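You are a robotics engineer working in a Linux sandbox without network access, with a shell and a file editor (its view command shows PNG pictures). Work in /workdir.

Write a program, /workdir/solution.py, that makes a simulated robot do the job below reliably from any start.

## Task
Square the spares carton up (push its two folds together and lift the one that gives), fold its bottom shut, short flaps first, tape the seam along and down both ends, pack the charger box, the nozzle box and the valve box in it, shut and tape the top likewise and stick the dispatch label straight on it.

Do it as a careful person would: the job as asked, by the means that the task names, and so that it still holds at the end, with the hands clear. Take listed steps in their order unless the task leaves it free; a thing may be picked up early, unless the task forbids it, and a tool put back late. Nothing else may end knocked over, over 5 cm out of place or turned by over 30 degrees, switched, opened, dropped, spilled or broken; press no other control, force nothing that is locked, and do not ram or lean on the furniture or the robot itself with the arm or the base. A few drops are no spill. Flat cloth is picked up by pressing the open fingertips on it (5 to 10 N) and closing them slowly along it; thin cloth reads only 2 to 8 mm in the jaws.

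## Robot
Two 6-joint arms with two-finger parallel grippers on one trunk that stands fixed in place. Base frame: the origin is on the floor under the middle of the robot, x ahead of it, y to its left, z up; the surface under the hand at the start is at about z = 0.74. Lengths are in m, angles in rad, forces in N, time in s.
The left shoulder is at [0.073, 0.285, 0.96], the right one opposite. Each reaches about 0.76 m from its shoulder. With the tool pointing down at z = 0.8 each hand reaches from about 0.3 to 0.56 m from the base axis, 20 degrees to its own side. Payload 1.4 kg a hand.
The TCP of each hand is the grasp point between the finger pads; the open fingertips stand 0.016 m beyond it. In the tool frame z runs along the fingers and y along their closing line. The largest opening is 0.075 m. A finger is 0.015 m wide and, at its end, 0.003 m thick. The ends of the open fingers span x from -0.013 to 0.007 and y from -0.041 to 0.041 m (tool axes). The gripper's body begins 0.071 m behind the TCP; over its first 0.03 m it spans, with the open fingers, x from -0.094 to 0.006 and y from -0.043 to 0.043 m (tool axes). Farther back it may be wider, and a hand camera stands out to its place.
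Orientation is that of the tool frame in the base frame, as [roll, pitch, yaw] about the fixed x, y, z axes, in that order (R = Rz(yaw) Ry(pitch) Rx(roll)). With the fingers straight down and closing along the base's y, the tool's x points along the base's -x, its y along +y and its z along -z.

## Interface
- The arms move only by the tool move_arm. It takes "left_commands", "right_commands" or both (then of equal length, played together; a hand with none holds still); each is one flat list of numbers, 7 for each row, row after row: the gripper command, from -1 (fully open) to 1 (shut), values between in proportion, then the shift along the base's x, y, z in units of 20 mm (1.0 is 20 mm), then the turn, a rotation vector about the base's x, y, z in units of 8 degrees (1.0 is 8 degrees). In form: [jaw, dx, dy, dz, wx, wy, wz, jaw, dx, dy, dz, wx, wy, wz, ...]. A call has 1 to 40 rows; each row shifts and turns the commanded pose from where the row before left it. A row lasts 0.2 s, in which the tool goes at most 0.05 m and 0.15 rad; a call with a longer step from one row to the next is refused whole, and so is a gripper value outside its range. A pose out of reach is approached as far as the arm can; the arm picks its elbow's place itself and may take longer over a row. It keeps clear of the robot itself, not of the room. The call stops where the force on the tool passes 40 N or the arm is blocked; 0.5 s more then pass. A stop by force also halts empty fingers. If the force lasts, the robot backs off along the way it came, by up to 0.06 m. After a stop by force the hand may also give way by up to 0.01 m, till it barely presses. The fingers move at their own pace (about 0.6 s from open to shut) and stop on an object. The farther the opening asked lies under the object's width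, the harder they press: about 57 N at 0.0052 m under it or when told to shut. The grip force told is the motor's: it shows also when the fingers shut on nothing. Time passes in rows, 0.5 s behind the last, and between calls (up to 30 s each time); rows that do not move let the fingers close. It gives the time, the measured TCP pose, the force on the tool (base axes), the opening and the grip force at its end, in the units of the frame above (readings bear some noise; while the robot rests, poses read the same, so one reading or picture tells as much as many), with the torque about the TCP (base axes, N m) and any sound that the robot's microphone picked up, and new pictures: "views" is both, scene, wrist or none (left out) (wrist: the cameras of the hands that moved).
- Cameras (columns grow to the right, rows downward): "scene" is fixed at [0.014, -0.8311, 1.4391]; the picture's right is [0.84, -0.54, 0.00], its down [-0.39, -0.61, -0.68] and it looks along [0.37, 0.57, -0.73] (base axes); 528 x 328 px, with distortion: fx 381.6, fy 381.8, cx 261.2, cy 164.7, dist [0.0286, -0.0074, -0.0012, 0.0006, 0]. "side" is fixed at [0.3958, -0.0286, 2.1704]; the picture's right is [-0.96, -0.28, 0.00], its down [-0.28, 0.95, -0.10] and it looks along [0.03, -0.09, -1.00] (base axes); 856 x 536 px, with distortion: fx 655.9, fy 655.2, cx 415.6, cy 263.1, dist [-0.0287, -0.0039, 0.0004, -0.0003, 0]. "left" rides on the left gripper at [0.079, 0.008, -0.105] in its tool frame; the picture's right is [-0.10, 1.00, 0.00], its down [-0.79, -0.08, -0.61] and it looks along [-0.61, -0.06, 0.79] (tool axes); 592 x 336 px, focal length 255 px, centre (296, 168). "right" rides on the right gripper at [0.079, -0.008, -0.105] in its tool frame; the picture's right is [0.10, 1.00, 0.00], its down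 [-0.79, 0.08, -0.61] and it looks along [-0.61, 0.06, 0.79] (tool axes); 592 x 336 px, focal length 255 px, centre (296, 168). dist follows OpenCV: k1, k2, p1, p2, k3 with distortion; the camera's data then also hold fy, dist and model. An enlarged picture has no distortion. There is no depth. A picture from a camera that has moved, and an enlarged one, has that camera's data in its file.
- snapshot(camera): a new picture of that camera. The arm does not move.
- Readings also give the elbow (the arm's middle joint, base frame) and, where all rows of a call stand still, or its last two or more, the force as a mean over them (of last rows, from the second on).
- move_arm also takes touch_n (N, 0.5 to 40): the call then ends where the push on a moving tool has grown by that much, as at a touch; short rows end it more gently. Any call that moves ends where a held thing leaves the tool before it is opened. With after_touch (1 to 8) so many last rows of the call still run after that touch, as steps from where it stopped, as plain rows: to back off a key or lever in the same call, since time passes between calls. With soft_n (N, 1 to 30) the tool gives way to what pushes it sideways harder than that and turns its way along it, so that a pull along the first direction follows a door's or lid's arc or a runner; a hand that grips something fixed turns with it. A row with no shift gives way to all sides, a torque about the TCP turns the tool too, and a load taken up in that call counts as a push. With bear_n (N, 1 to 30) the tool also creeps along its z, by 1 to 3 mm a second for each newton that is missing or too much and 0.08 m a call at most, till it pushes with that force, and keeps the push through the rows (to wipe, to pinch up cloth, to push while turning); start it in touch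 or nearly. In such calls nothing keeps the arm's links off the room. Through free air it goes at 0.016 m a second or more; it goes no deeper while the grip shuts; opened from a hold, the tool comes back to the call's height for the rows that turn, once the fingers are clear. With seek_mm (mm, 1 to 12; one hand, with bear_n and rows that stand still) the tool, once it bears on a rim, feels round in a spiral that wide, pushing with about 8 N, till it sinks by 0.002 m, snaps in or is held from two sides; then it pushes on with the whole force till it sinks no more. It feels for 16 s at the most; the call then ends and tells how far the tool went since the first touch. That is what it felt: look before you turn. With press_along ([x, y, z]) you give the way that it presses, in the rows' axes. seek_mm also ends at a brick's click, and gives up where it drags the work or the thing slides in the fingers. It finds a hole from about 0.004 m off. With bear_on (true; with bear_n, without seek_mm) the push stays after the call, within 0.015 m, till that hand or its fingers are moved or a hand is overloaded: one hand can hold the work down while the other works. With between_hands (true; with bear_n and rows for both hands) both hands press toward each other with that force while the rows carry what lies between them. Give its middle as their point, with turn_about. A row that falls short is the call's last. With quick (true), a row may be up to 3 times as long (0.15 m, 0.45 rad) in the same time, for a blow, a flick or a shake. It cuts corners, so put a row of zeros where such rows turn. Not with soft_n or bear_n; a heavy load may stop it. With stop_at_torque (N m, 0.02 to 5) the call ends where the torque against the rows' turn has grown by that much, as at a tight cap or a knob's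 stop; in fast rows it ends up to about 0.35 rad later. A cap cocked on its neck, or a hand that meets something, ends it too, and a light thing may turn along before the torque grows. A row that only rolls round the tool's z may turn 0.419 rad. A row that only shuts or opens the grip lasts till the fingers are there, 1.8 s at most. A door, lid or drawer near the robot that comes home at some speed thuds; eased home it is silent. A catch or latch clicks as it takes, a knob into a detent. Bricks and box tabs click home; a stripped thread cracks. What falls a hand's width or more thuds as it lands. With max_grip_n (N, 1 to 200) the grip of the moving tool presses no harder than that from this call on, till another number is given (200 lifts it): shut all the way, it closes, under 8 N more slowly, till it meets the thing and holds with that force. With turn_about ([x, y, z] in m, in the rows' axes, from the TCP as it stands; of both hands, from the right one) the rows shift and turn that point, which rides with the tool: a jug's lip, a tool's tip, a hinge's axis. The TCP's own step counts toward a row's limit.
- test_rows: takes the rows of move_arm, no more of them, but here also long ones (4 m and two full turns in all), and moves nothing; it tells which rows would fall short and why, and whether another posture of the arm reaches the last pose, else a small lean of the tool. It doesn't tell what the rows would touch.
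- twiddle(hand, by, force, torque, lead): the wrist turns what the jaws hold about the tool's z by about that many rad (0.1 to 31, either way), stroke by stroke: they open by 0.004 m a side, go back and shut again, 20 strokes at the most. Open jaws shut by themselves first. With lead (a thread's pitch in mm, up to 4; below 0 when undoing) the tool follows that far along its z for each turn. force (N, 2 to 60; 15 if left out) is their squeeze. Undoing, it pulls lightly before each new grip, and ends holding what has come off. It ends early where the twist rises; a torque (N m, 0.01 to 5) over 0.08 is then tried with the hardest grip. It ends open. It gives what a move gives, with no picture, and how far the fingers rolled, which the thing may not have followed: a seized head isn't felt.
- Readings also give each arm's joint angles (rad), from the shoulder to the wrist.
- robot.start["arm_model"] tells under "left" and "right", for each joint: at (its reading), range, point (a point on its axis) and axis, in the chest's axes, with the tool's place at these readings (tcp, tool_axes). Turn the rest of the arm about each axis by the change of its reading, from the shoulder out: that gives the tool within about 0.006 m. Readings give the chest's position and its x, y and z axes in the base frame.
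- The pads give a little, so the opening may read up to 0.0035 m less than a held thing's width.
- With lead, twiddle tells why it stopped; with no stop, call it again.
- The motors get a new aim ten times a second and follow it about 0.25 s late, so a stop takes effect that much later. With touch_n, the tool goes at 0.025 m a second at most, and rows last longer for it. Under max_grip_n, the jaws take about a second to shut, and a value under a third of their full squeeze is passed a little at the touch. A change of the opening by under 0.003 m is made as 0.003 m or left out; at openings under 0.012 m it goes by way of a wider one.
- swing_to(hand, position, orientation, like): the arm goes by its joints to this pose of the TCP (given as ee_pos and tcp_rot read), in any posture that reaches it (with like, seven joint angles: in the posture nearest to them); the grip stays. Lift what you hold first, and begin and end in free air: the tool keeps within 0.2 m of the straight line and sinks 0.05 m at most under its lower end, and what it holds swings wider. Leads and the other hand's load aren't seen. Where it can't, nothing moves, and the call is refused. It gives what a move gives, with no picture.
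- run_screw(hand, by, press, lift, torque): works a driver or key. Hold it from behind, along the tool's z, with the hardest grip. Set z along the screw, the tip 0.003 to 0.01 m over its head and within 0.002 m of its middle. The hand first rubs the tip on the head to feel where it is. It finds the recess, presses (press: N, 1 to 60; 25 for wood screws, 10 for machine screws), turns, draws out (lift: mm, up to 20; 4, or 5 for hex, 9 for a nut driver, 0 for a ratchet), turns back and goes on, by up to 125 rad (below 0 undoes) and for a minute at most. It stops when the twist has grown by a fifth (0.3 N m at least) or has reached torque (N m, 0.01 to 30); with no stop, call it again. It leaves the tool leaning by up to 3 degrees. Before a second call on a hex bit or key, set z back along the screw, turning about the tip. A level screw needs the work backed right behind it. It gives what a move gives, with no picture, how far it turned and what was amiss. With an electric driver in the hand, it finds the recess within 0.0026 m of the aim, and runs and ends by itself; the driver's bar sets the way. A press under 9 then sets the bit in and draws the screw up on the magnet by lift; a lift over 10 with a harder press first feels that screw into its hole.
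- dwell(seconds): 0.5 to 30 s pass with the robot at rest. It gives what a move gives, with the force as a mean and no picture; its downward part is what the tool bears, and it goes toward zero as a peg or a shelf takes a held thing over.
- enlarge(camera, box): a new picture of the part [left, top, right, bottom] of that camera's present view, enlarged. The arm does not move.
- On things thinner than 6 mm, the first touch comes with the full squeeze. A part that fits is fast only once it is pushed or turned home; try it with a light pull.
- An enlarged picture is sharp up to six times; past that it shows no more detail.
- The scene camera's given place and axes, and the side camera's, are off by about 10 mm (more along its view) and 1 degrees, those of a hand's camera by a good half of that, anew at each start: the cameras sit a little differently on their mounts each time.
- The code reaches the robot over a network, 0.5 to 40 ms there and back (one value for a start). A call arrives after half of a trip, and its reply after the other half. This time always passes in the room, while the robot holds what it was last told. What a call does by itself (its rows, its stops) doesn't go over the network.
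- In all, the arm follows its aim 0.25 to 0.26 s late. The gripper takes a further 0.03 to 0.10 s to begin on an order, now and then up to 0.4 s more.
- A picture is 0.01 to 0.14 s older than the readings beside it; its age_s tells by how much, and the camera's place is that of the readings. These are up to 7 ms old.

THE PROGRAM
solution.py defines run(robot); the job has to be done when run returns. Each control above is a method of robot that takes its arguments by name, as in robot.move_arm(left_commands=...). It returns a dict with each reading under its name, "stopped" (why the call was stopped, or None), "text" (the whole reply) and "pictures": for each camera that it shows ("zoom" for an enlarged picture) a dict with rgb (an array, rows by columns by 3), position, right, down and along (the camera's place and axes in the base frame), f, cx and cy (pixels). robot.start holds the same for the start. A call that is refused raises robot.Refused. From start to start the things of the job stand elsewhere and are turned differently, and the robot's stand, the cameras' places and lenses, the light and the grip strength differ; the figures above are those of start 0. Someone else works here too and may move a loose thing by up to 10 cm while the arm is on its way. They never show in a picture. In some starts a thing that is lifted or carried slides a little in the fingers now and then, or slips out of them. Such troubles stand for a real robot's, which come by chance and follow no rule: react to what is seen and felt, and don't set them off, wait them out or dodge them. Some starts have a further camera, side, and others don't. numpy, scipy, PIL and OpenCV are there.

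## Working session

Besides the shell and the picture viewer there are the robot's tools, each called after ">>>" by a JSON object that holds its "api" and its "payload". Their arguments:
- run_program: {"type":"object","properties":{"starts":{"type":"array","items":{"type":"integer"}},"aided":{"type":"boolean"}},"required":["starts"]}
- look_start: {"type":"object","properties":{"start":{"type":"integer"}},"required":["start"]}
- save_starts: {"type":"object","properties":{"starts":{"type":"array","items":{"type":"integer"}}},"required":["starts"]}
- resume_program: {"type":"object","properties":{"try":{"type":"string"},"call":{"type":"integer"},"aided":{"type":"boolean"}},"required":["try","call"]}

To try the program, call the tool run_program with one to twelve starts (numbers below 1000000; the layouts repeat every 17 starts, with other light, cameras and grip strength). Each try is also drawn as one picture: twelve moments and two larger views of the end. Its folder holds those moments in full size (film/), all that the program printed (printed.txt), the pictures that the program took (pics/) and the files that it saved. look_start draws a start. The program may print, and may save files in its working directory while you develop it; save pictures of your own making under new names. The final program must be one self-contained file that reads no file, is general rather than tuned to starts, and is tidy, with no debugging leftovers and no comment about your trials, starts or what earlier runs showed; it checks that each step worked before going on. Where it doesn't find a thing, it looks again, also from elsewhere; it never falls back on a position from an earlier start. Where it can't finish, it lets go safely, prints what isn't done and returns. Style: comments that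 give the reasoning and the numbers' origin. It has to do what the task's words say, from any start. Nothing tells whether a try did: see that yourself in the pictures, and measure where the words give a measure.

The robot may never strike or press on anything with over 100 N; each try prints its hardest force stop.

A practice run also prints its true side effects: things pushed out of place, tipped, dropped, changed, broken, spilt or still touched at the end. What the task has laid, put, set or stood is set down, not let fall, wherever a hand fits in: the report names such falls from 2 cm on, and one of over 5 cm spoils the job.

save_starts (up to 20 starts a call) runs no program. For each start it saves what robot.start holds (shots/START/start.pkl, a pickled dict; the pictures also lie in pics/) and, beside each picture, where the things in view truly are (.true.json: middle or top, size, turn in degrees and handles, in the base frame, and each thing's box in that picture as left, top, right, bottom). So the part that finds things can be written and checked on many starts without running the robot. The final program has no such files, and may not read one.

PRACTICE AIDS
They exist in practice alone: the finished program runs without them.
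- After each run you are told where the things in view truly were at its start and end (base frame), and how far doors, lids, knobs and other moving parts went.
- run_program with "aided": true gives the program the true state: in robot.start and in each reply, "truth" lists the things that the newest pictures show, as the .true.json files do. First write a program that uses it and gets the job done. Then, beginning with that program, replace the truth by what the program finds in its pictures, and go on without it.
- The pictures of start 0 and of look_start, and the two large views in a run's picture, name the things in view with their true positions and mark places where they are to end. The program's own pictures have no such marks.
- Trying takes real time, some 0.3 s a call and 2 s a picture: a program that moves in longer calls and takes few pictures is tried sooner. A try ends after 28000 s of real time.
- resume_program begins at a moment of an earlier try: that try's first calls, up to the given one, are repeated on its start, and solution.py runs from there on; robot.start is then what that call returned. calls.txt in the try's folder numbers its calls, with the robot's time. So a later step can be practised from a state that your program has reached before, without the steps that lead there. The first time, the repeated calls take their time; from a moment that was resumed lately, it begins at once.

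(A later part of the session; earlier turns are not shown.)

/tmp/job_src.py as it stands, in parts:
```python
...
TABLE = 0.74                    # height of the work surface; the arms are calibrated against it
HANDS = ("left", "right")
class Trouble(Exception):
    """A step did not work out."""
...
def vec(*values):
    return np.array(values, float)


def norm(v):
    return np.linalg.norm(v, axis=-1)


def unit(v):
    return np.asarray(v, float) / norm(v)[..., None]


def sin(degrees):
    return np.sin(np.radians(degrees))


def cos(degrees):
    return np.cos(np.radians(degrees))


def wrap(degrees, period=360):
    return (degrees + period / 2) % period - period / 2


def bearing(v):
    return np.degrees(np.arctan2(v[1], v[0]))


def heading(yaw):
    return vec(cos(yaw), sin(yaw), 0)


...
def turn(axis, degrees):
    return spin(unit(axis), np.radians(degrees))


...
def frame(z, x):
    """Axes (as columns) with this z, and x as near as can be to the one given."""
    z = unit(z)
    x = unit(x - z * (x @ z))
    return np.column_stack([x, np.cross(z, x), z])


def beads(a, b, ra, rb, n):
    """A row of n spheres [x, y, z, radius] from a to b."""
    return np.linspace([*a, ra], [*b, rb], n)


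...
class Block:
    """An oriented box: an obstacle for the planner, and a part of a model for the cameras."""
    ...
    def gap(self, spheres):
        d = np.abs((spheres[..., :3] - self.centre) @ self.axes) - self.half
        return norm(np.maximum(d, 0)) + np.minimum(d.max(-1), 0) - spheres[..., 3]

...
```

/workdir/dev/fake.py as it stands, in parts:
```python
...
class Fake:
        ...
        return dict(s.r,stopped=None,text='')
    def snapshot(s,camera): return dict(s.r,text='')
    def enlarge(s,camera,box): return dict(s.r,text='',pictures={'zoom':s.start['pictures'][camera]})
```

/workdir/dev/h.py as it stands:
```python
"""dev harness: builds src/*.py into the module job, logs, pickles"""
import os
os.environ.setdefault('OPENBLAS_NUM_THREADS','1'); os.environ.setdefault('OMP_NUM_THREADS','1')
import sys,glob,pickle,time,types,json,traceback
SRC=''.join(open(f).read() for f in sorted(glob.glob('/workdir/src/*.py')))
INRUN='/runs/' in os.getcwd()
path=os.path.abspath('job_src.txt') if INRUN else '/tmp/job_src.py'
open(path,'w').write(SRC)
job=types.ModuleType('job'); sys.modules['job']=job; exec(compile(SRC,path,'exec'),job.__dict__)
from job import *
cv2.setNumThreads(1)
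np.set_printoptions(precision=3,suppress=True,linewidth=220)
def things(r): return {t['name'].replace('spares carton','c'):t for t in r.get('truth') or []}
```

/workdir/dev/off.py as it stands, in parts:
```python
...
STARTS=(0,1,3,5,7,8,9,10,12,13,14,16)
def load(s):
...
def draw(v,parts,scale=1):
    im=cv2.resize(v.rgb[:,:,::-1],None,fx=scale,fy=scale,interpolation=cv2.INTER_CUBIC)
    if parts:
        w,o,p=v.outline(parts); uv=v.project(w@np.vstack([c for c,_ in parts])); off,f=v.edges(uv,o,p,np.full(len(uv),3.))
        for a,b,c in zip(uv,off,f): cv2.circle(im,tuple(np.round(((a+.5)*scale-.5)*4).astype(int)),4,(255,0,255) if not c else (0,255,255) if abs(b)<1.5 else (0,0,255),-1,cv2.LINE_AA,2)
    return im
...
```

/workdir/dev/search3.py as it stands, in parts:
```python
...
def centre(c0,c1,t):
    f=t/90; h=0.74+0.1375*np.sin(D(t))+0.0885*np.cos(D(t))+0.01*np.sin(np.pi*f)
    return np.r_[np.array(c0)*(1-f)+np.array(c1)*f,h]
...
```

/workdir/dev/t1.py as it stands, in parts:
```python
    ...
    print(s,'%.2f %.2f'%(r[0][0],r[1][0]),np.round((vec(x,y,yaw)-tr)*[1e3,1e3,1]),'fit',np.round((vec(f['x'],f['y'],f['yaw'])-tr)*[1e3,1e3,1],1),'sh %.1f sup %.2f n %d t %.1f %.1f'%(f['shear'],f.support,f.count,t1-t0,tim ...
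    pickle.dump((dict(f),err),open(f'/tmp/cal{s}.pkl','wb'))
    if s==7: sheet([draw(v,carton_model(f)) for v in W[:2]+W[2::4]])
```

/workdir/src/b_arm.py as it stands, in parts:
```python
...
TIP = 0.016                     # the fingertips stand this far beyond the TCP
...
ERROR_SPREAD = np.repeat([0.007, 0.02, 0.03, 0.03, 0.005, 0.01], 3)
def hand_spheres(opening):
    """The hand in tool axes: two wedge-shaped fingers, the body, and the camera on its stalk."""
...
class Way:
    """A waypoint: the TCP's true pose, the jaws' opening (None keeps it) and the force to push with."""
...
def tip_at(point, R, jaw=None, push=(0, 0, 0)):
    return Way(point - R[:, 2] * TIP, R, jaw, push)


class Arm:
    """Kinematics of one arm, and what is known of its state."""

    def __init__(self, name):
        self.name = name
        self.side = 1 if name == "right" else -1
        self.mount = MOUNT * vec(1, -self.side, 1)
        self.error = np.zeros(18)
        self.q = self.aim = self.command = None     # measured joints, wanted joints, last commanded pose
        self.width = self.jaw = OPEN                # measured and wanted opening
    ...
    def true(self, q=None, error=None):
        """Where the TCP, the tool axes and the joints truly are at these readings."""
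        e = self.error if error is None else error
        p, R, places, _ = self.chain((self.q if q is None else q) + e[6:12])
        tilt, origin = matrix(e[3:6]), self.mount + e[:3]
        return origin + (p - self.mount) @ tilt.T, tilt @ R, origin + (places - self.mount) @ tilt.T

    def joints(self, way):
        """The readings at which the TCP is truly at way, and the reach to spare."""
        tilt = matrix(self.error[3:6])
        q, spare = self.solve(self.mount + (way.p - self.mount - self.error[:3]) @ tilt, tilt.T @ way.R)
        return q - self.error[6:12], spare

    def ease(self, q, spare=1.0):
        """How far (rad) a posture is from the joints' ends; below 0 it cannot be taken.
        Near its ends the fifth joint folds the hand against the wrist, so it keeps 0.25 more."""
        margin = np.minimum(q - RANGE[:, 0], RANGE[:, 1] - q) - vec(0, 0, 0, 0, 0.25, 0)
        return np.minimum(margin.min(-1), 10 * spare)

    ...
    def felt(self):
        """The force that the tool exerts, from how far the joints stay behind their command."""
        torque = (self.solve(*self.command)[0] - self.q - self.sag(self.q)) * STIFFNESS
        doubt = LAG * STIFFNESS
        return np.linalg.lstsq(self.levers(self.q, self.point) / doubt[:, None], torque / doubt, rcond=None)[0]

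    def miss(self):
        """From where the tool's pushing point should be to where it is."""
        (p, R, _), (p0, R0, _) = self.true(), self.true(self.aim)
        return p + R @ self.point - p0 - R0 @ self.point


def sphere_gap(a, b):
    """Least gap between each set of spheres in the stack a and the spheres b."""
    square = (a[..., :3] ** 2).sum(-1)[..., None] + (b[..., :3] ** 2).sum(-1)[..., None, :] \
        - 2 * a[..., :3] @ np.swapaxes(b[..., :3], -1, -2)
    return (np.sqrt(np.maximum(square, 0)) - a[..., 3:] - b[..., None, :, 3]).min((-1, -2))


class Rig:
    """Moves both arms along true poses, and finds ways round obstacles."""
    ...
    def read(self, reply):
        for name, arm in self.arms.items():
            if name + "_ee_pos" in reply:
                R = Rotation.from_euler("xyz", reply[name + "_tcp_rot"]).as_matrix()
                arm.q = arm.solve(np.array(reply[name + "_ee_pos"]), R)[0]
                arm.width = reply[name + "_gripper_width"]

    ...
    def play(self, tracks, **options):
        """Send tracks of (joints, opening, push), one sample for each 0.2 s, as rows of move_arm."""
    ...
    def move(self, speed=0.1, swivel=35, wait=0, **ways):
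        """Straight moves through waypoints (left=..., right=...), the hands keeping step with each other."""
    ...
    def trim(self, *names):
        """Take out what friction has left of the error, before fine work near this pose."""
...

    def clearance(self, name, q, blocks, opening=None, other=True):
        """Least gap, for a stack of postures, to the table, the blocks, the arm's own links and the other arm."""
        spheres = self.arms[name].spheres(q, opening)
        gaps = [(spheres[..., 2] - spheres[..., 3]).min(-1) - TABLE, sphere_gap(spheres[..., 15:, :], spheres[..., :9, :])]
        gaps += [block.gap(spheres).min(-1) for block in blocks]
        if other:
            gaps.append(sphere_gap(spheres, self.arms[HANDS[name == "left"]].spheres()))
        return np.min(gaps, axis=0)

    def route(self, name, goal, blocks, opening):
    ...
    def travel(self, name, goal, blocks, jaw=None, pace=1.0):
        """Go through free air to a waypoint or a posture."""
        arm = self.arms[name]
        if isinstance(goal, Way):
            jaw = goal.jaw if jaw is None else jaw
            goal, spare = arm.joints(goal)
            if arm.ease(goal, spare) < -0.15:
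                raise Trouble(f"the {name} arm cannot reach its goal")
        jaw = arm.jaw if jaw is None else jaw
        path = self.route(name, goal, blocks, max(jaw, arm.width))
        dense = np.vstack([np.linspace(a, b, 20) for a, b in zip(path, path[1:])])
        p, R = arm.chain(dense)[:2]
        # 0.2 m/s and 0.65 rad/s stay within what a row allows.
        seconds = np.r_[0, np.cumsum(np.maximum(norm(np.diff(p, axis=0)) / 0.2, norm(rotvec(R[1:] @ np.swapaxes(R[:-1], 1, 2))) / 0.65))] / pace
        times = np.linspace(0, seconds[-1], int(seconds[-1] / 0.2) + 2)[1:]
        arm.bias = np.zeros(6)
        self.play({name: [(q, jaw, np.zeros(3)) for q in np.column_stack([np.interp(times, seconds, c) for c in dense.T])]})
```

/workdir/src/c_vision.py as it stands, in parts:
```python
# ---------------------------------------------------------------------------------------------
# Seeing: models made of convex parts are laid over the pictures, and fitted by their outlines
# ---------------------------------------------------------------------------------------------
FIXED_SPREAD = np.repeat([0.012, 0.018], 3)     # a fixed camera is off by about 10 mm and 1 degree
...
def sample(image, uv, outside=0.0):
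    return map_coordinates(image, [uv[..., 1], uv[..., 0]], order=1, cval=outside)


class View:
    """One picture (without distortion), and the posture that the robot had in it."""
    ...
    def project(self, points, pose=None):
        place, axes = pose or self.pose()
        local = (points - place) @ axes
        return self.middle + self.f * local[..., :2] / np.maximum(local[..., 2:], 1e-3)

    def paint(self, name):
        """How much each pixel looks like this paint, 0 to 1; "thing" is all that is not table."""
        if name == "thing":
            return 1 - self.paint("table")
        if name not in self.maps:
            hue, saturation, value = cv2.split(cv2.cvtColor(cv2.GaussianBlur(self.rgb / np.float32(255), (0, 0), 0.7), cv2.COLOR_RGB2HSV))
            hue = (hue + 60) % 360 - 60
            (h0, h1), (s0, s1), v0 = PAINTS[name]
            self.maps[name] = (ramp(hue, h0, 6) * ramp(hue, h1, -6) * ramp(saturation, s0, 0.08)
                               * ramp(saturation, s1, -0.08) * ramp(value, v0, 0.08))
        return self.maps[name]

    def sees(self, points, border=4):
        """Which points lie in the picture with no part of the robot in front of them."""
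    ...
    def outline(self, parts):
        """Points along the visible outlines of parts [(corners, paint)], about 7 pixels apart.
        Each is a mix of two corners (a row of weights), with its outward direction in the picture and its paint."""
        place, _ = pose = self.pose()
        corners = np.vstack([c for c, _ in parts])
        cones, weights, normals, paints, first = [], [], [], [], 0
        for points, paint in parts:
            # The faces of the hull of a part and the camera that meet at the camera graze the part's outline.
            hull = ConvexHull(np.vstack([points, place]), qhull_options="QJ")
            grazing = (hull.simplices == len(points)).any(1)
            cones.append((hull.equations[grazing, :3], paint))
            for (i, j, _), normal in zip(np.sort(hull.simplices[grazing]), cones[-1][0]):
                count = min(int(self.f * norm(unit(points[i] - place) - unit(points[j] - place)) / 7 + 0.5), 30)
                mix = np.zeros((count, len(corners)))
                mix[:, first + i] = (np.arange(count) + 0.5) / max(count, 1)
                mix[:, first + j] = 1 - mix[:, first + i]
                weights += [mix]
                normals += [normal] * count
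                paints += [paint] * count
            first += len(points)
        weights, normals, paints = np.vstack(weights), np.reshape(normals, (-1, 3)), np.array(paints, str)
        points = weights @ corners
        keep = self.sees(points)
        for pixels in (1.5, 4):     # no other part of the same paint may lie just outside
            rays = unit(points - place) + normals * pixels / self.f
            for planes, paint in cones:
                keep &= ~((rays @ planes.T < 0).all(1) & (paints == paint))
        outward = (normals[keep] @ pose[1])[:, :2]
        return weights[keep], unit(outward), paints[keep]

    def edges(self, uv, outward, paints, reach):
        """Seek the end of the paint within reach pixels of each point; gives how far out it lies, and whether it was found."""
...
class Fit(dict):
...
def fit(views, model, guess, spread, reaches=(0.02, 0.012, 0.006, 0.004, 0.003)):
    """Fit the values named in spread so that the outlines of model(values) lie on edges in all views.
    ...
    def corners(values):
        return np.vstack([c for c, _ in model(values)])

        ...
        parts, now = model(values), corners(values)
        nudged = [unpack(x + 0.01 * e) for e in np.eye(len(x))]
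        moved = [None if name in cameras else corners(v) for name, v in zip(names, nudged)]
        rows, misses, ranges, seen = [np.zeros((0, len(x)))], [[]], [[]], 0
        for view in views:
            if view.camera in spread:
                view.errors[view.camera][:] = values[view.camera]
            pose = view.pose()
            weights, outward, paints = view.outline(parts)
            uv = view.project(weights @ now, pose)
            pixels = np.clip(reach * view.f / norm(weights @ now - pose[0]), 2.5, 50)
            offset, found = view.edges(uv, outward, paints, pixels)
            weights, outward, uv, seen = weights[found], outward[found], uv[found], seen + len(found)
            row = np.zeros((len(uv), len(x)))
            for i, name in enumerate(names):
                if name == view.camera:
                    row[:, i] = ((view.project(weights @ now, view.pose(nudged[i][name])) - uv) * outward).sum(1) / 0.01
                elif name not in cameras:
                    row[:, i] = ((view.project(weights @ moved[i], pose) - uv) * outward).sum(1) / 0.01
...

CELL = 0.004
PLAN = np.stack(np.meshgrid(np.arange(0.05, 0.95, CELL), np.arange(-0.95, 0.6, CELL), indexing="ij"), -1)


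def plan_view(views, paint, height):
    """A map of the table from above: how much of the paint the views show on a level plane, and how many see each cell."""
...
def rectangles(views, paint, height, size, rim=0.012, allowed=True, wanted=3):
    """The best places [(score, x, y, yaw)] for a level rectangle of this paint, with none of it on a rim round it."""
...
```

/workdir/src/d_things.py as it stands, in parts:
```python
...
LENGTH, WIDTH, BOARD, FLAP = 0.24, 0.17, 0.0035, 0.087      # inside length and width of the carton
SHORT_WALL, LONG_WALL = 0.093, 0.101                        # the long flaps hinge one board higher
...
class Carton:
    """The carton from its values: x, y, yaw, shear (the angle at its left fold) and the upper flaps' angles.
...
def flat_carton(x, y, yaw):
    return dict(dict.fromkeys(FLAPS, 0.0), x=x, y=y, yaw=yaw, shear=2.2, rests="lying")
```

View /workdir/pics/a.png

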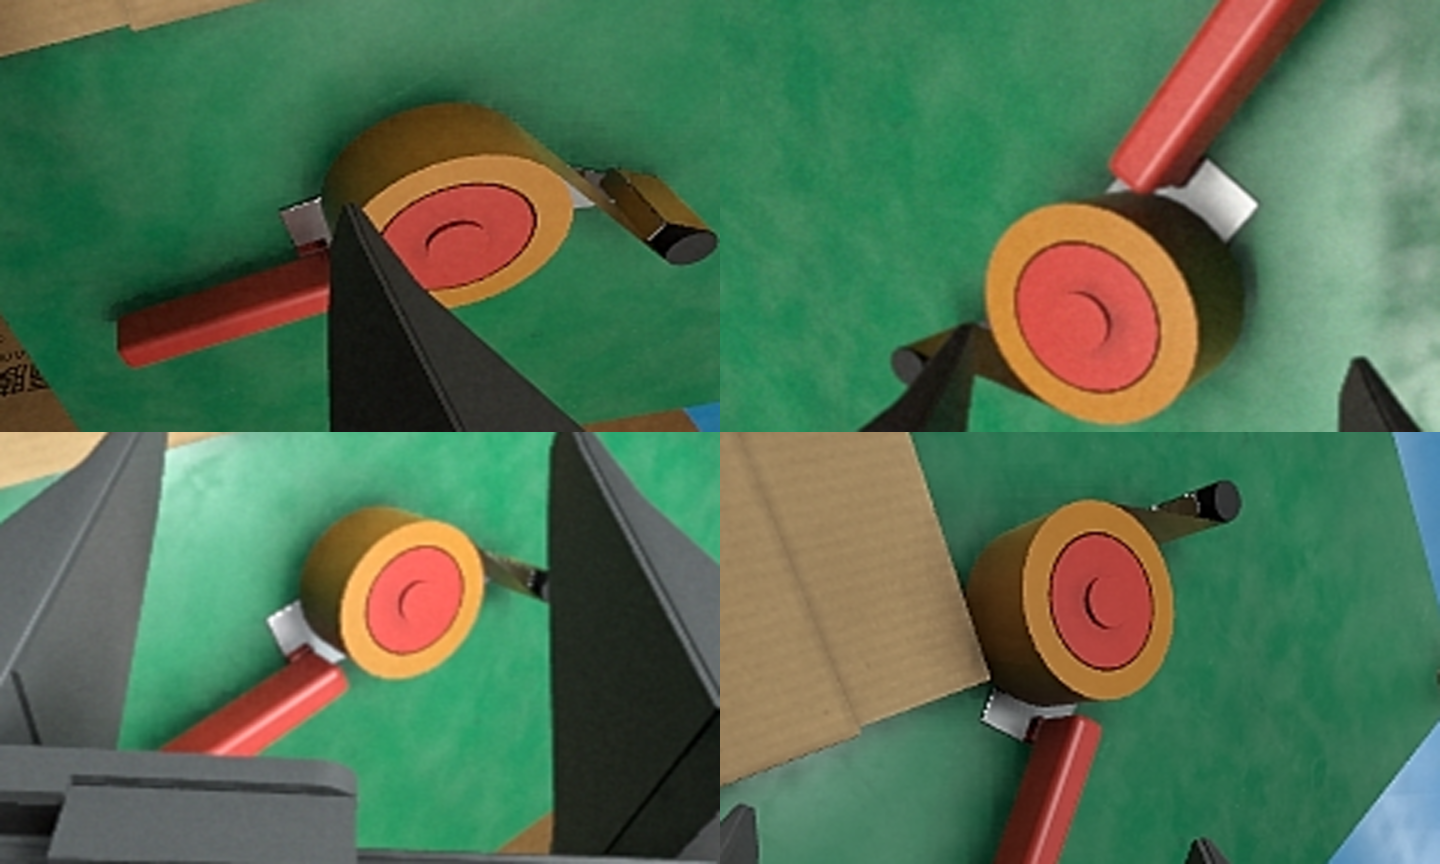

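```bash
cd /workdir; python3 - <<'E'
s=open('src/c_vision.py').read()
s=s.replace('''        Each is a mix of two corners (a row of weights), with its outward direction in the picture and its paint."""''','''        Each is a mix of two corners (a row of weights), with its outward direction and its paint."""''')
s=s.replace('''        outward = (normals[keep] @ pose[1])[:, :2]
        return weights[keep], unit(outward), paints[keep]
''','''        return weights[keep], normals[keep], paints[keep]
''')
s=s.replace('''            weights, outward, paints = view.outline(parts)
            uv = view.project(weights @ now, pose)
''','''            weights, normals, paints = view.outline(parts)
            uv, outward = view.project(weights @ now, pose), unit((normals @ pose[1])[:, :2])
''')
s=s.replace('''

CELL = 0.004''','''

def search(views, model, guess, span, twist, step=0.012):
    """The x, y and yaw within span and twist of guess at which the model's paint best fills its outline and ends there."""
    parts, middle = model(guess), vec(guess["x"], guess["y"], 0)
    shifts = np.stack(np.meshgrid(*[np.arange(-span, span + 1e-6, step)] * 2, [0]), -1).reshape(-1, 1, 3)
    turns = np.arange(-twist, twist + 1, 5)
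    scores = np.zeros((len(turns), len(shifts)))
    for view in views:
        weights, normals, paints = (a[::2] for a in view.outline(parts))
        points, pose = weights @ np.vstack([c for c, _ in parts]) - middle, view.pose()
        for i, angle in enumerate(turns):
            for out in vec(-2, -0.8, 0.8, 2) * step:
                uv = view.project(middle + shifts + (points + out * normals) @ turn(Z, angle).T, pose)
                for paint in set(paints):
                    scores[i] -= np.sign(out) * sample(view.paint(paint), uv[:, paints == paint], 0.3).sum(1) / len(points)
    i, j = np.unravel_index(scores.argmax(), scores.shape)
    return dict(guess, x=guess["x"] + shifts[j, 0, 0], y=guess["y"] + shifts[j, 0, 1], yaw=guess["yaw"] + turns[i])


CELL = 0.004''')
s=s.replace("1 - self.paint(\"table\")","1 - self.paint(\"table\")")
open('src/c_vision.py','w').write(s)
s=open('src/b_arm.py').read()
s=s.replace('''        self.play({name: [(q, jaw, np.zeros(3)) for q in np.column_stack([np.interp(times, seconds, c) for c in dense.T])]})''','''        track = [(q, jaw, np.zeros(3)) for q in np.column_stack([np.interp(times, seconds, c) for c in dense.T])]
        self.play({name: track + track[-1:] * 3})       # the arm takes 0.6 s more to come to rest''')
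open('src/b_arm.py','w').write(s)
s=open('dev/off.py').read()
s=s.replace("off,f=v.edges(uv,o,p","o=unit((o@v.pose()[1])[:,:2]); off,f=v.edges(uv,o,p")
open('dev/off.py','w').write(s)
E
cat >> src/d_things.py <<'E'

def placed(values, offset, size):
    """A block that stands on the table, offset (along, across) from the place in values."""
    axes = turn(Z, values["yaw"])
    return Block(vec(values["x"], values["y"], values.get("floor", TABLE) + size[2] / 2) + axes @ vec(*offset, 0), axes, size)


def top_face(block):
    return block.corners()[1::2]


BOXES = {"charger box": ((0.105, 0.055, 0.040), "blue"), "nozzle box": ((0.085, 0.045, 0.032), "orange"),
         "valve box": ((0.070, 0.050, 0.036), "white")}
LABEL, FEEDER, FEEDER_BACK = (0.114, 0.076), (0.118, 0.120, 0.075), 0.026   # the label's yaw points from its barcode to the feeder's back
LEAFLET = vec(0.193, 0.42, 0.265)                                           # a tent, its yaw from its front to its back


def box_model(values):
    size, paint = BOXES[values["name"]]
    block = placed(values, (0, 0), size)
    # A white box's sides look dark in the shade, so only its top counts as white.
    return [(block.corners(), "thing"), (top_face(block) if paint == "white" else block.corners(), paint)]


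def feeder_model(values):
    return [(placed(values, (FEEDER_BACK, 0), FEEDER).corners(), "thing"), (top_face(placed(values, (0, 0), (*LABEL, FEEDER[2]))), "white"),
            (top_face(placed(values, (0, 0), (*LABEL, FEEDER[2]))), "thing")]


def leaflet_front(values):
    depth, width, height = LEAFLET
    axes = turn(Z, values["yaw"]) @ turn(Y, np.degrees(np.arctan2(depth / 2, height)))
    return Block(placed(values, (-depth / 4, 0), LEAFLET).centre, axes, (0.002, width, np.hypot(depth / 2, height)))


def leaflet_model(values):
    return [(leaflet_front(values).corners(), "white")]


# The tape gun's own axes: forward along the handle, toward the side that leads when taping, and along the roll.
# It lies on the table with the third pointing down.
HANDLE = Block((-0.095, 0.0175, 0), np.eye(3), (0.126, 0.022, 0.027))
ROLL, ROLL_RADIUS, HUB_RADIUS, GUN_HALF = vec(0.031, -0.007, 0), 0.054, 0.036, 0.029
ROLLER, ROLLER_RADIUS = vec(0.136, 0.053, 0), 0.012
CIRCLE = np.array([heading(a) for a in range(0, 360, 15)])
GUN_SPHERES = np.vstack([beads((-0.148, 0.0175, 0), (-0.04, 0.0175, 0), 0.017, 0.017, 7),
                         [[*(ROLL + 0.03 * c + Z * z), 0.025] for c in CIRCLE[::3] for z in (-0.006, 0.006)],
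                         beads(ROLLER - Z * 0.018, ROLLER + Z * 0.018, 0.012, 0.012, 3),
                         beads((0.11, 0.035, -0.015), (0.11, 0.035, 0.015), 0.015, 0.015, 2), [[-0.04, -0.022, 0.018, 0.016]]])


def gun_parts(origin, axes, hub=True):
    """The handle, the roll, and the hub that shows on one face of the roll."""
    parts = [(HANDLE.corners(), "red"), (np.vstack([ROLL + ROLL_RADIUS * CIRCLE + Z * z for z in (-0.025, 0.025)]), "roll")]
    parts += [(ROLL + HUB_RADIUS * CIRCLE - Z * 0.025, "red")] * hub
    return [(origin + corners @ axes.T, paint) for corners, paint in parts]


def lying_gun(values):
    return vec(values["x"], values["y"], TABLE + GUN_HALF), frame(-Z, heading(values["yaw"]))


def gun_model(values):
    return gun_parts(*lying_gun(values))


MODELS = dict(dict.fromkeys(BOXES, box_model), feeder=feeder_model, leaflet=leaflet_model, gun=gun_model, carton=carton_model)


def obstacle(name, values):
    """The blocks that the arms have to keep clear of."""
    if name == "carton":
        return Carton(values).blocks()
    if name == "leaflet":
        return [leaflet_front(values), placed(values, (LEAFLET[0] / 4, 0), LEAFLET * vec(0.5, 1, 1))]
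    if name == "feeder":
        return [placed(values, (FEEDER_BACK, 0), FEEDER), Block(vec(values["x"], values["y"], TABLE + FEEDER[2]), turn(Z, values["yaw"]), (*LABEL, 0.002))]
    if name == "gun":
        return [placed(values, (-0.095, -0.0175), (0.126, 0.024, 0.045)), placed(values, (0.02, 0.007), (0.135, 0.11, 0.058)),
                placed(values, (0.115, -0.04), (0.07, 0.05, 0.058))]
    return [placed(values, (0, 0), BOXES[name][0])]

E
cat > src/e_look.py <<'E'

# ---------------------------------------------------------------------------------------------
# Keeping track of the bench
# ---------------------------------------------------------------------------------------------

PARKED = vec(-0.3, -1.0, 2.2, 1.3, 1.57, 0)     # drawn back over its own mount, out of the fixed cameras' way
POLE = Block((-0.04, 0, 1.1), np.eye(3), (0.16, 0.16, 0.9))
# Till the bench has been seen, the arms stay above anything low on it, and off its far part where tall things stand.
UNSEEN = [Block((0.5, 0, TABLE), np.eye(3), (0.6, 2, 0.2)), Block((0.9, 0, 0.8), np.eye(3), (0.72, 2, 0.6))]
NEAR_SPREAD = dict(x=0.02, y=0.02, yaw=8)


class Bench:
    """The robot, its cameras, and where everything is believed to be."""

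    def __init__(self, robot):
        self.rig = Rig(robot)
        self.arms = self.rig.arms
        pictures = robot.start["pictures"]
        self.errors = {name: self.arms[name].error if name in HANDS else np.zeros(6) for name in pictures}
        self.first = {name: View(name, picture, self.arms, self.errors) for name, picture in pictures.items()}
        self.things, self.unseen = {}, UNSEEN
        self.table_edge = None

    def blocks(self, *without):
        return [POLE] + self.unseen + [b for name, values in self.things.items() if name not in without for b in obstacle(name, values)]

    def travel(self, hand, goal, *without, **options):
        self.rig.travel(hand, goal, self.blocks(*without), **options)

    def park(self, *hands):
        for hand in hands:
            if norm(self.arms[hand].aim - PARKED) > 0.1:
                self.travel(hand, PARKED)

    def snap(self, hand):
        """A picture from a hand's camera. It is older than its readings, so the arm has to be at rest."""
        for _ in range(3):
            before = self.arms[hand].q
            picture = self.rig.call("snapshot", camera=hand)["pictures"][hand]
            if np.abs(self.arms[hand].q - before).max() < 0.002:
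                break
            self.rig.call("dwell", seconds=0.5)
        return View(hand, picture, self.arms, self.errors)

    def zooms(self, point, radius):
        """Enlarged pictures round a point, from each fixed camera that has it in view."""
        views = []
        for name, view in self.first.items():
            uv = view.project(point)
            if name not in HANDS and ((uv > 0) & (uv < view.size)).all():
                half = min(view.f * radius / norm(point - view.place) / view.size[1], 0.5) * view.size
                uv = np.clip(uv, half, view.size - half)
                reply = self.rig.call("enlarge", camera=name, box=[int(v) for v in (*(uv - half), *(uv + half))])
                views.append(View(name, reply["pictures"]["zoom"], self.arms, self.errors))
        return views

    def vantages(self, hand, target, distances, heights=(45, 60, 78)):
        """Free postures in which the hand's camera has the target in the upper part of its picture, above the fingers."""
        arm, camera = self.arms[hand], self.first[hand]
        postures = []
        for distance in distances:
            for height in heights:
                for around in range(0, 360, 20):
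                    sight = heading(around) * cos(height) - Z * sin(height)
                    for roll in range(-90, 91, 30):
                        R = frame(sight, heading(around - 90)) @ turn(Z, roll) @ turn(X, -8) @ camera.axes.T
                        q, spare = arm.joints(Way(target - sight * distance - R @ camera.place, R))
                        if arm.ease(q, spare) > 0.1 and abs(q[0]) < 1.5:
                            postures.append(q)
        postures = np.reshape(postures, (-1, 6))
        postures = postures[self.rig.clearance(hand, postures, self.blocks()) > 0.035]
        if not len(postures):
            raise Trouble(f"the {hand} hand finds no place to look from")
        return postures

    def look(self, hand, target, distance=0.3, count=1, heights=(45, 60, 78)):
        """Pictures of the target from count places: the handiest one, and then others well apart from it."""
        arm = self.arms[hand]
        postures = self.vantages(hand, target, (distance, distance * 1.25), heights)
        p, R, _ = arm.true(postures)
        sights = unit(target - p - R @ self.first[hand].place)
        views, cost = [], np.zeros(len(postures))
        for _ in range(count):
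            best = np.argmin(cost + norm(postures - arm.aim))
            self.travel(hand, postures[best])
            views.append(self.snap(hand))
            cost += 8 * np.maximum(0, 0.6 - norm(sights - sights[best]))
        return views

    def find_flat(self, views):
        """The flat carton: a tan rectangle whose upper layer has its slots 35 mm from the middle, toward the left fold."""
        size = (LENGTH + WIDTH, LONG_WALL + 2 * FLAP)
        score, x, y, yaw = rectangles(views, "card", TABLE + 0.008, size, 0.03, wanted=1)[0]
        return flat_carton(x, y, yaw) if score > 0.35 else None

    def slots_first(self, views, values):
        """The flat carton's values, turned by half a turn if its slots lie on the other side."""
        carton, dark = Carton(values), []
        for along in (-0.035, 0.035):
            points = carton.centre + Z * 0.006 + np.outer(np.r_[-0.12:-0.06:8j, 0.06:0.12:8j], carton.w) + carton.u * along
            lines = points[:, None] + np.linspace(-0.012, 0.012, 25)[:, None] * carton.u
            shades = np.vstack([sample(np.float32(v.rgb[..., 0]), v.project(lines[v.sees(points)])) for v in views])
            dark.append(np.mean(1 - shades.min(1) / (np.median(shades, axis=1) + 1)))
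        return dict(values, yaw=wrap(values["yaw"] + 180 * (dark[1] > dark[0])))

    def calibrate(self):
        """Find the errors of both arms and all cameras, with the flat carton as the target."""
        self.park(*HANDS)
        middle = vec(0.45, -0.2, TABLE)
        views = self.zooms(middle, 1.0)
        carton = self.find_flat(views) or self.find_flat(views + self.look("right", middle, 0.4, 3))
        if not carton:
            raise Trouble("the flat carton was not found")
        middle = Carton(carton).centre
        self.park(*HANDS)
        views = self.zooms(middle, 0.3)
        for hand in HANDS[::-1]:
            # Twelve postures as unlike as can be show each joint's error to about 2 mm at the fingers.
            postures = self.vantages(hand, middle, (0.28, 0.36, 0.44), (38, 50, 65, 80))
            chosen = [postures[np.argmin(norm(postures - self.arms[hand].aim))]]
            while len(chosen) < 12:
                chosen.append(postures[np.argmax(np.min([norm((postures - q) * vec(2, 1.5, 1, 1, 1, 0.7)) for q in chosen], 0))])
            while chosen:
                self.travel(hand, chosen.pop(np.argmin(norm(chosen - self.arms[hand].aim))))
                views.append(self.snap(hand))
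            self.park(hand)
        spread = dict(x=0.03, y=0.03, yaw=6, **{v.camera: ERROR_SPREAD if v.camera in HANDS else FIXED_SPREAD for v in views})
        for reaches in ((0.05, 0.04, 0.025, 0.012), (0.05, 0.025, 0.012, 0.006, 0.004, 0.003)):
            carton = fit(views, carton_model, dict(carton, **{name: 0 * e for name, e in self.errors.items()}), spread, reaches)
            support, carton = carton.support, self.slots_first(views, flat_carton(carton["x"], carton["y"], carton["yaw"]))
        return (carton, views) if support > 0.7 else (None, views)

    def candidates(self, name, views):
        """Rough places at which a thing may be, from maps of its paint."""
        if name == "leaflet":
            return [search(views[::4], leaflet_model, dict(x=0.8, y=-0.2, yaw=0), 0.22, 35, 0.02)]
        if name == "gun":
            found = rectangles(views, "red", TABLE + 0.038, (0.126, 0.028), wanted=2)
            return [dict(zip("xy", vec(x, y, 0) - frame(-Z, heading(a)) @ HANDLE.centre), yaw=a)
                    for _, x, y, yaw in found for a in (yaw, yaw + 180)]
        if name == "feeder":
            found = rectangles(views, "white", TABLE + FEEDER[2], LABEL, wanted=4)
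            return [dict(x=x, y=y, yaw=a) for _, x, y, yaw in found for a in (yaw, yaw + 180)]
        size, paint = BOXES[name]
        found = rectangles(views, paint, TABLE + size[2], size[:2], allowed=self.clear_of(name), wanted=4)
        return [dict(name=name, x=x, y=y, yaw=a) for _, x, y, yaw in found for a in (yaw, yaw + 90)]

    def clear_of(self, name):
        """The cells of the map that lie over the table and under no other thing."""
        points = np.dstack([PLAN, np.full(PLAN.shape[:2], TABLE + 0.07), np.zeros(PLAN.shape[:2])])
        gaps = [b.gap(points) for other in ("leaflet", "feeder", "gun") if other != name and other in self.things
                for b in obstacle(other, self.things[other])]
        return (np.min(gaps + [PLAN[..., 0] - self.table_edge], 0) > 0.015)

    def find(self, name, views):
        """Find a thing anywhere in these views; None if nothing fits well."""
        fits = [fit(views, MODELS[name], guess, NEAR_SPREAD) for guess in self.candidates(name, views)]
        best = max(fits, key=lambda f: f.support * min(f.count, 150))
        return best if best.support > 0.35 and best.count > 25 else None

    def survey(self):
        """Calibrate, then find the table's edge and everything on the table."""
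        for _ in range(3):      # a poor fit means that the carton was moved meanwhile
            carton, views = self.calibrate()
            if carton:
                break
        else:
            raise Trouble("the cameras could not be calibrated")
        self.things["carton"] = carton
        for view in views:
            view.maps.pop("robot", None)
        middle = Carton(carton).centre
        views = views[::2] + self.zooms(middle, 1.0)
        green = plan_view(views, "table", TABLE)[0] > 0.6
        self.table_edge = np.percentile(PLAN[green.argmax(0), 0, 0][green.sum(0) > 25], 20)
        for hand, names, spots in (("right", ("leaflet", "gun"), [(0.45, -0.6), (0.65, -0.3)]),
                                   ("left", ("feeder", *BOXES), [(0.35, 0.12), (0.55, 0.15)])):
            for count in (1, 3):
                missing = [name for name in names if name not in self.things]
                if missing:
                    views += [v for spot in spots for v in self.look(hand, vec(*spot, TABLE), 0.36, count)]
                for name in missing:
                    found = self.find(name, views)
                    if found:
                        self.things[name] = found
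            self.park(hand)
        missing = [name for name in MODELS if name not in self.things]
        if missing:
            raise Trouble("not found: " + ", ".join(missing))
        self.unseen = []

E
cat >> dev/h.py <<'E'
class Dev:
    """wraps the robot: counts calls, keeps the truth, logs"""
    def __init__(s,robot,n=0):
        s.robot=robot; s.start=robot.start; s.Refused=robot.Refused; s.n=n; s.T=things(robot.start); s.fresh=set(s.T); s.t=robot.start.get('time_s',0); s.f=open('log.txt','w'); s.views=[]; s.last=robot.start
    def log(s,*a): print(f'[{s.n} {s.t:.0f}s]',*a,file=s.f); s.f.flush()
    def __getattr__(s,name):
        def call(**k):
            r=getattr(s.robot,name)(**k); s.n+=1; s.t=r.get('time_s',s.t); s.last=r
            if name in('snapshot','enlarge'): t=things(r); s.T.update(t); s.fresh=set(t)
            x=[l for l in r['text'].split('\n') if l.lower().startswith(('heard','sound'))]
            if x or r.get('stopped'): s.log('  ',x,r.get('stopped') or '')
            return r
        return call
def dump(b,name):
    r=b.rig.robot; b.rig.robot=None
    try: pickle.dump((b,r.n,r.T),open(name,'wb'))
    finally: b.rig.robot=r
def restore(robot,name):
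    b,n,T=pickle.load(open(name,'rb')); d=Dev(robot,n); d.T=dict(T,**d.T); b.rig.robot=d; b.rig.read(robot.start); return b,d
def truecarton(T):
    t=T.get('c')
    return t and (*t['centre'],t['yaw'],t['tilt'])
def compare(b,T):
    o=[]
    for n,tn,dy,per in(('gun','red tape gun',0,360),('feeder','dispatch label',90,360),('leaflet','carton leaflet',90,360),('charger box',0,0,180),('nozzle box',0,0,180),('valve box',0,90,180)):
        t=T.get(tn or n); v=b.things.get(n)
        if t and v: o.append('%s %d,%d,%.0f(%.2f %d)'%(n[:3],(v['x']-t['centre'][0])*1e3,(v['y']-t['centre'][1])*1e3,wrap(v['yaw']-t['yaw']-dy,per),getattr(v,'support',0),getattr(v,'count',0)))
        elif not v: o.append(n[:3]+' MISSING')
    return ' '.join(o)
E
cd dev; cat > t2.py <<'E'
from off import *
for s in STARTS:
    T,V,arms,err,tr=load(s); f,e=pickle.load(open(f'/tmp/cal{s}.pkl','rb'))
    for k in e: err[k][:]=e[k]
    b=Bench.__new__(Bench); b.things={}; t0=time.time()
    W=[v for v in V if v.tag in('zoom','cal')]
    y=[round(wrap(b.slots_first(W,flat_carton(f['x'],f['y'],f['yaw']+k))['yaw']-tr[2])) for k in(0,180)]
    views=W[::2]+[v for v in V if v.tag in('full','survey') and v.camera!='side']
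    green=plan_view(views,'table',TABLE)[0]>.6; b.table_edge=np.percentile(PLAN[green.argmax(0),0,0][green.sum(0)>25],20)
    for n in('leaflet','gun','feeder',*BOXES):
        r=b.find(n,views)
        if r: b.things[n]=r
    print(s,y,'%.3f'%b.table_edge,np.round((vec(f['x'],f['y'])-tr[:2])*1e3),compare(b,T),'%.0fs'%(time.time()-t0))
E
python3 t2.py
```

```text
0 [0, 0] 0.222 [12.  4.] gun 18,6,1(0.68 328) fee MISSING lea MISSING cha 12,5,0(0.55 271) noz 7,5,-0(0.72 136) val 7,3,-0(0.47 135) 9s
1 [0, 0] 0.206 [-1. -4.] gun 5,-2,1(0.80 383) fee 0,-4,-0(0.51 175) lea 3,-7,-1(0.60 246) cha 0,-2,-2(0.63 346) noz 2,-2,-0(0.76 271) val MISSING 9s
3 [0, 0] 0.138 [ 1. -1.] gun 1,6,2(0.60 393) fee 3,3,1(0.39 106) lea MISSING cha 6,0,-0(0.59 70) noz 4,-3,-0(0.55 184) val 7,1,1(0.51 49) 9s
5 [1, 1] 0.250 [-2.  7.] gun 7,7,1(0.57 190) fee -3,6,1(0.45 165) cha -8,6,2(0.60 161) noz -4,3,1(0.49 120) val -6,4,1(0.49 107) 10s
7 [0, 0] 0.106 [12.  5.] gun 23,6,2(0.40 141) fee 8,5,0(0.36 233) lea 16,12,1(0.37 284) cha 4,2,1(0.69 37) noz 8,9,1(0.50 124) val 11,8,-0(0.47 119) 9s
8 [1, 1] 0.146 [-2.  4.] gun 7,7,1(0.62 335) fee -6,6,1(0.38 232) lea -2,17,1(0.42 210) cha -6,9,-0(0.61 153) noz -4,5,1(0.56 107) val -6,9,0(0.61 64) 10s
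9 [1, 1] 0.282 [7. 8.] gun 16,11,0(0.64 271) fee MISSING cha 2,-27,89(0.39 96) noz 1,9,1(0.61 257) val -2,9,-1(0.55 90) 10s
10 [1, 1] 0.242 [-9.  2.] gun -7,1,1(0.43 200) fee MISSING lea MISSING cha -9,-1,-0(0.36 89) noz MISSING val MISSING 9s
12 [0, 0] 0.250 [-5.  2.] gun 0,7,2(0.46 164) fee -7,2,-0(0.42 233) lea MISSING cha -7,3,1(0.66 265) noz MISSING val -7,5,-0(0.43 121) 9s
13 [0, 0] 0.250 [-7.  1.] gun -2,1,-1(0.67 351) fee -8,2,-0(0.43 144) cha -4,3,-1(0.63 93) noz -8,4,-1(0.48 145) val -7,4,-1(0.51 89) 9s
14 [-1, -1] 0.258 [-1. -4.] gun 1,-2,1(0.62 229) fee -1,-3,-1(0.41 165) lea 4,-5,-0(0.40 198) cha 0,-2,-1(0.72 174) noz 0,-4,-1(0.74 234) val 1,-6,-0(0.52 80) 9s
16 [1, 1] 0.270 [-1.  7.] gun 10,10,2(0.55 335) fee -2,8,2(0.45 161) cha MISSING noz -8,6,1(0.43 94) val -5,5,2(0.47 100) 9s
```

```bash
cd /workdir; python3 - <<'E'
s=open('src/b_arm.py').read()
s=s.replace('''class Arm:
''','''def pointing(toward, tilt, roll=0):
    """Tool axes with the fingers tilted from straight down toward a bearing. At roll 0 the camera is on the low side."""
    return frame(heading(toward) * sin(tilt) - Z * cos(tilt), -heading(toward) * cos(tilt) - Z * sin(tilt)) @ turn(Z, roll)


class Arm:
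''',1)
s=s.replace('''    def clearance(self, name, q, blocks, opening=None, other=True):
        """Least gap, for a stack of postures, to the table, the blocks, the arm's own links and the other arm."""
        spheres = self.arms[name].spheres(q, opening)
        gaps = [(spheres[..., 2] - spheres[..., 3]).min(-1) - TABLE, sphere_gap(spheres[..., 15:, :], spheres[..., :9, :])]
        gaps += [block.gap(spheres).min(-1) for block in blocks]
        if other:
            gaps.append(sphere_gap(spheres, self.arms[HANDS[name == "left"]].spheres()))
        return np.min(gaps, axis=0)
''','''    def clearance(self, name, q, blocks, opening=None, touched=None):
        """Least gap, for a stack of postures, to the table, the blocks, the arm's own links and the other arm.
        For work on the blocks in touched, the fingers' last 3 cm may touch those and the table, and the other arm is left out."""
        arm = self.arms[name]
        body = spheres = arm.spheres(q, opening)
        gaps = [block.gap(spheres).min(-1) for block in blocks] + [sphere_gap(spheres[..., 15:, :], spheres[..., :9, :])]
        if touched is None:
            gaps.append(sphere_gap(spheres, self.arms[HANDS[name == "left"]].spheres()))
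        else:
            body = np.delete(spheres, 15 + np.flatnonzero(hand_spheres(0)[:, 2] > TIP - 0.04), axis=-2)
            gaps += [block.gap(body).min(-1) for block in touched]
        return np.min(gaps + [(body[..., 2] - body[..., 3]).min(-1) - TABLE], axis=0)
''')
open('src/b_arm.py','w').write(s)
s=open('src/e_look.py').read()
s=s.replace('''    def snap(self, hand):''','''    def comfort(self, hand, ways, *touched):
        """How well a hand can take all these waypoints: 1 with 0.3 rad and 15 mm to spare, below 0 not at all."""
        arm = self.arms[hand]
        q, spare = map(np.array, zip(*map(arm.joints, ways)))
        ease = arm.ease(q, spare).min() / 0.3
        if ease < -0.3:
            return ease - 3
        near = [b for name in touched for b in obstacle(name, self.things[name])]
        return min(1, ease, self.rig.clearance(hand, q, self.blocks(*touched), ways[0].jaw, near).min() / 0.015)

    def choose(self, hand, make, options, *touched):
        """Of the options (each with its cost first), the one whose waypoints make(*option) suit the arm best."""
        best, best_score = None, -np.inf
        for cost, *option in sorted(options, key=lambda o: o[0]):
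            if 1 - cost <= best_score:
                break
            score = self.comfort(hand, make(*option), *touched) - cost
            if score > best_score:
                best, best_score = option, score
        return best

    def snap(self, hand):''')
open('src/e_look.py','w').write(s)
E
cat > solution.py <<'E'
import sys; sys.path.insert(0,'/workdir/dev')
from h import *
def run(robot):
    d=Dev(robot); b=Bench(d); V=[]
    init=View.__init__
    def keep(s,*a): init(s,*a); V.append(s)
    View.__init__=keep
    try: b.survey()
    except Trouble as e: d.log('TROUBLE',e)
    for v in V: v.maps={}
    pickle.dump((b.things,b.errors,b.table_edge,V,d.T),open('views.pkl','wb')); dump(b,f'state_{d.n}.pkl')
    d.log(compare(b,d.T),b.table_edge,time.process_time()); c=Carton(b.things['carton']); d.log(c.centre,c.yaw,truecarton(d.T))
    def spot(h,dx,dyaw,R,F,up=0):
        return tip_at(vec(*c.centre[:2],TABLE+.007+up)+dx+heading(c.yaw+dyaw)*(-.12 if h=='left' else .10),R,0,-Z*F)
    dx=vec(.43,-.25,0)-c.centre*vec(1,1,0); dx*=min(1,.04/norm(dx)); dyaw=np.clip(-78-c.yaw,-15,15); R={}
    for h in HANDS:
        a0=bearing(c.centre-b.arms[h].mount)
        R[h],=b.choose(h,lambda R:[spot(h,0,0,R,0),spot(h,dx,dyaw,R,0)],[(t/100+abs(a)/300+abs(r)/300,pointing(a0+a,t,r)) for a in(-60,-30,0,30) for t in(0,15,30,45) for r in(-45,0,45)],'carton')
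        b.travel(h,spot(h,0,0,R[h],0,.04))
    g=b.rig
    for F in (4,8):
        g.move(**{h:spot(h,0,0,R[h],0,.012) for h in HANDS}); g.trim(*HANDS); d.log([b.arms[h].miss() for h in HANDS])
        g.move(speed=.03,wait=.4,**{h:[spot(h,0,0,R[h],0),spot(h,0,0,R[h],F)] for h in HANDS}); d.log('press',[(b.arms[h].miss(),b.arms[h].felt()) for h in HANDS])
        g.move(speed=.04,wait=.4,**{h:spot(h,dx,dyaw,R[h],F) for h in HANDS}); d.log('drag',[(b.arms[h].miss(),b.arms[h].felt()) for h in HANDS])
        g.move(**{h:spot(h,dx,dyaw,R[h],0,.04) for h in HANDS}); W=b.zooms(c.centre,.3); f=fit(W,carton_model,b.things['carton'],dict(x=.03,y=.03,yaw=10),(.05,.03,.02,.01,.005,.003))
        d.log('want',dx,dyaw,'got',Carton(f).centre-c.centre,f['yaw']-c.yaw,f.support,truecarton(d.T)); b.things['carton']=f; c=Carton(f); dx=-dx; dyaw=-dyaw
E
```

```text
(no output)
```

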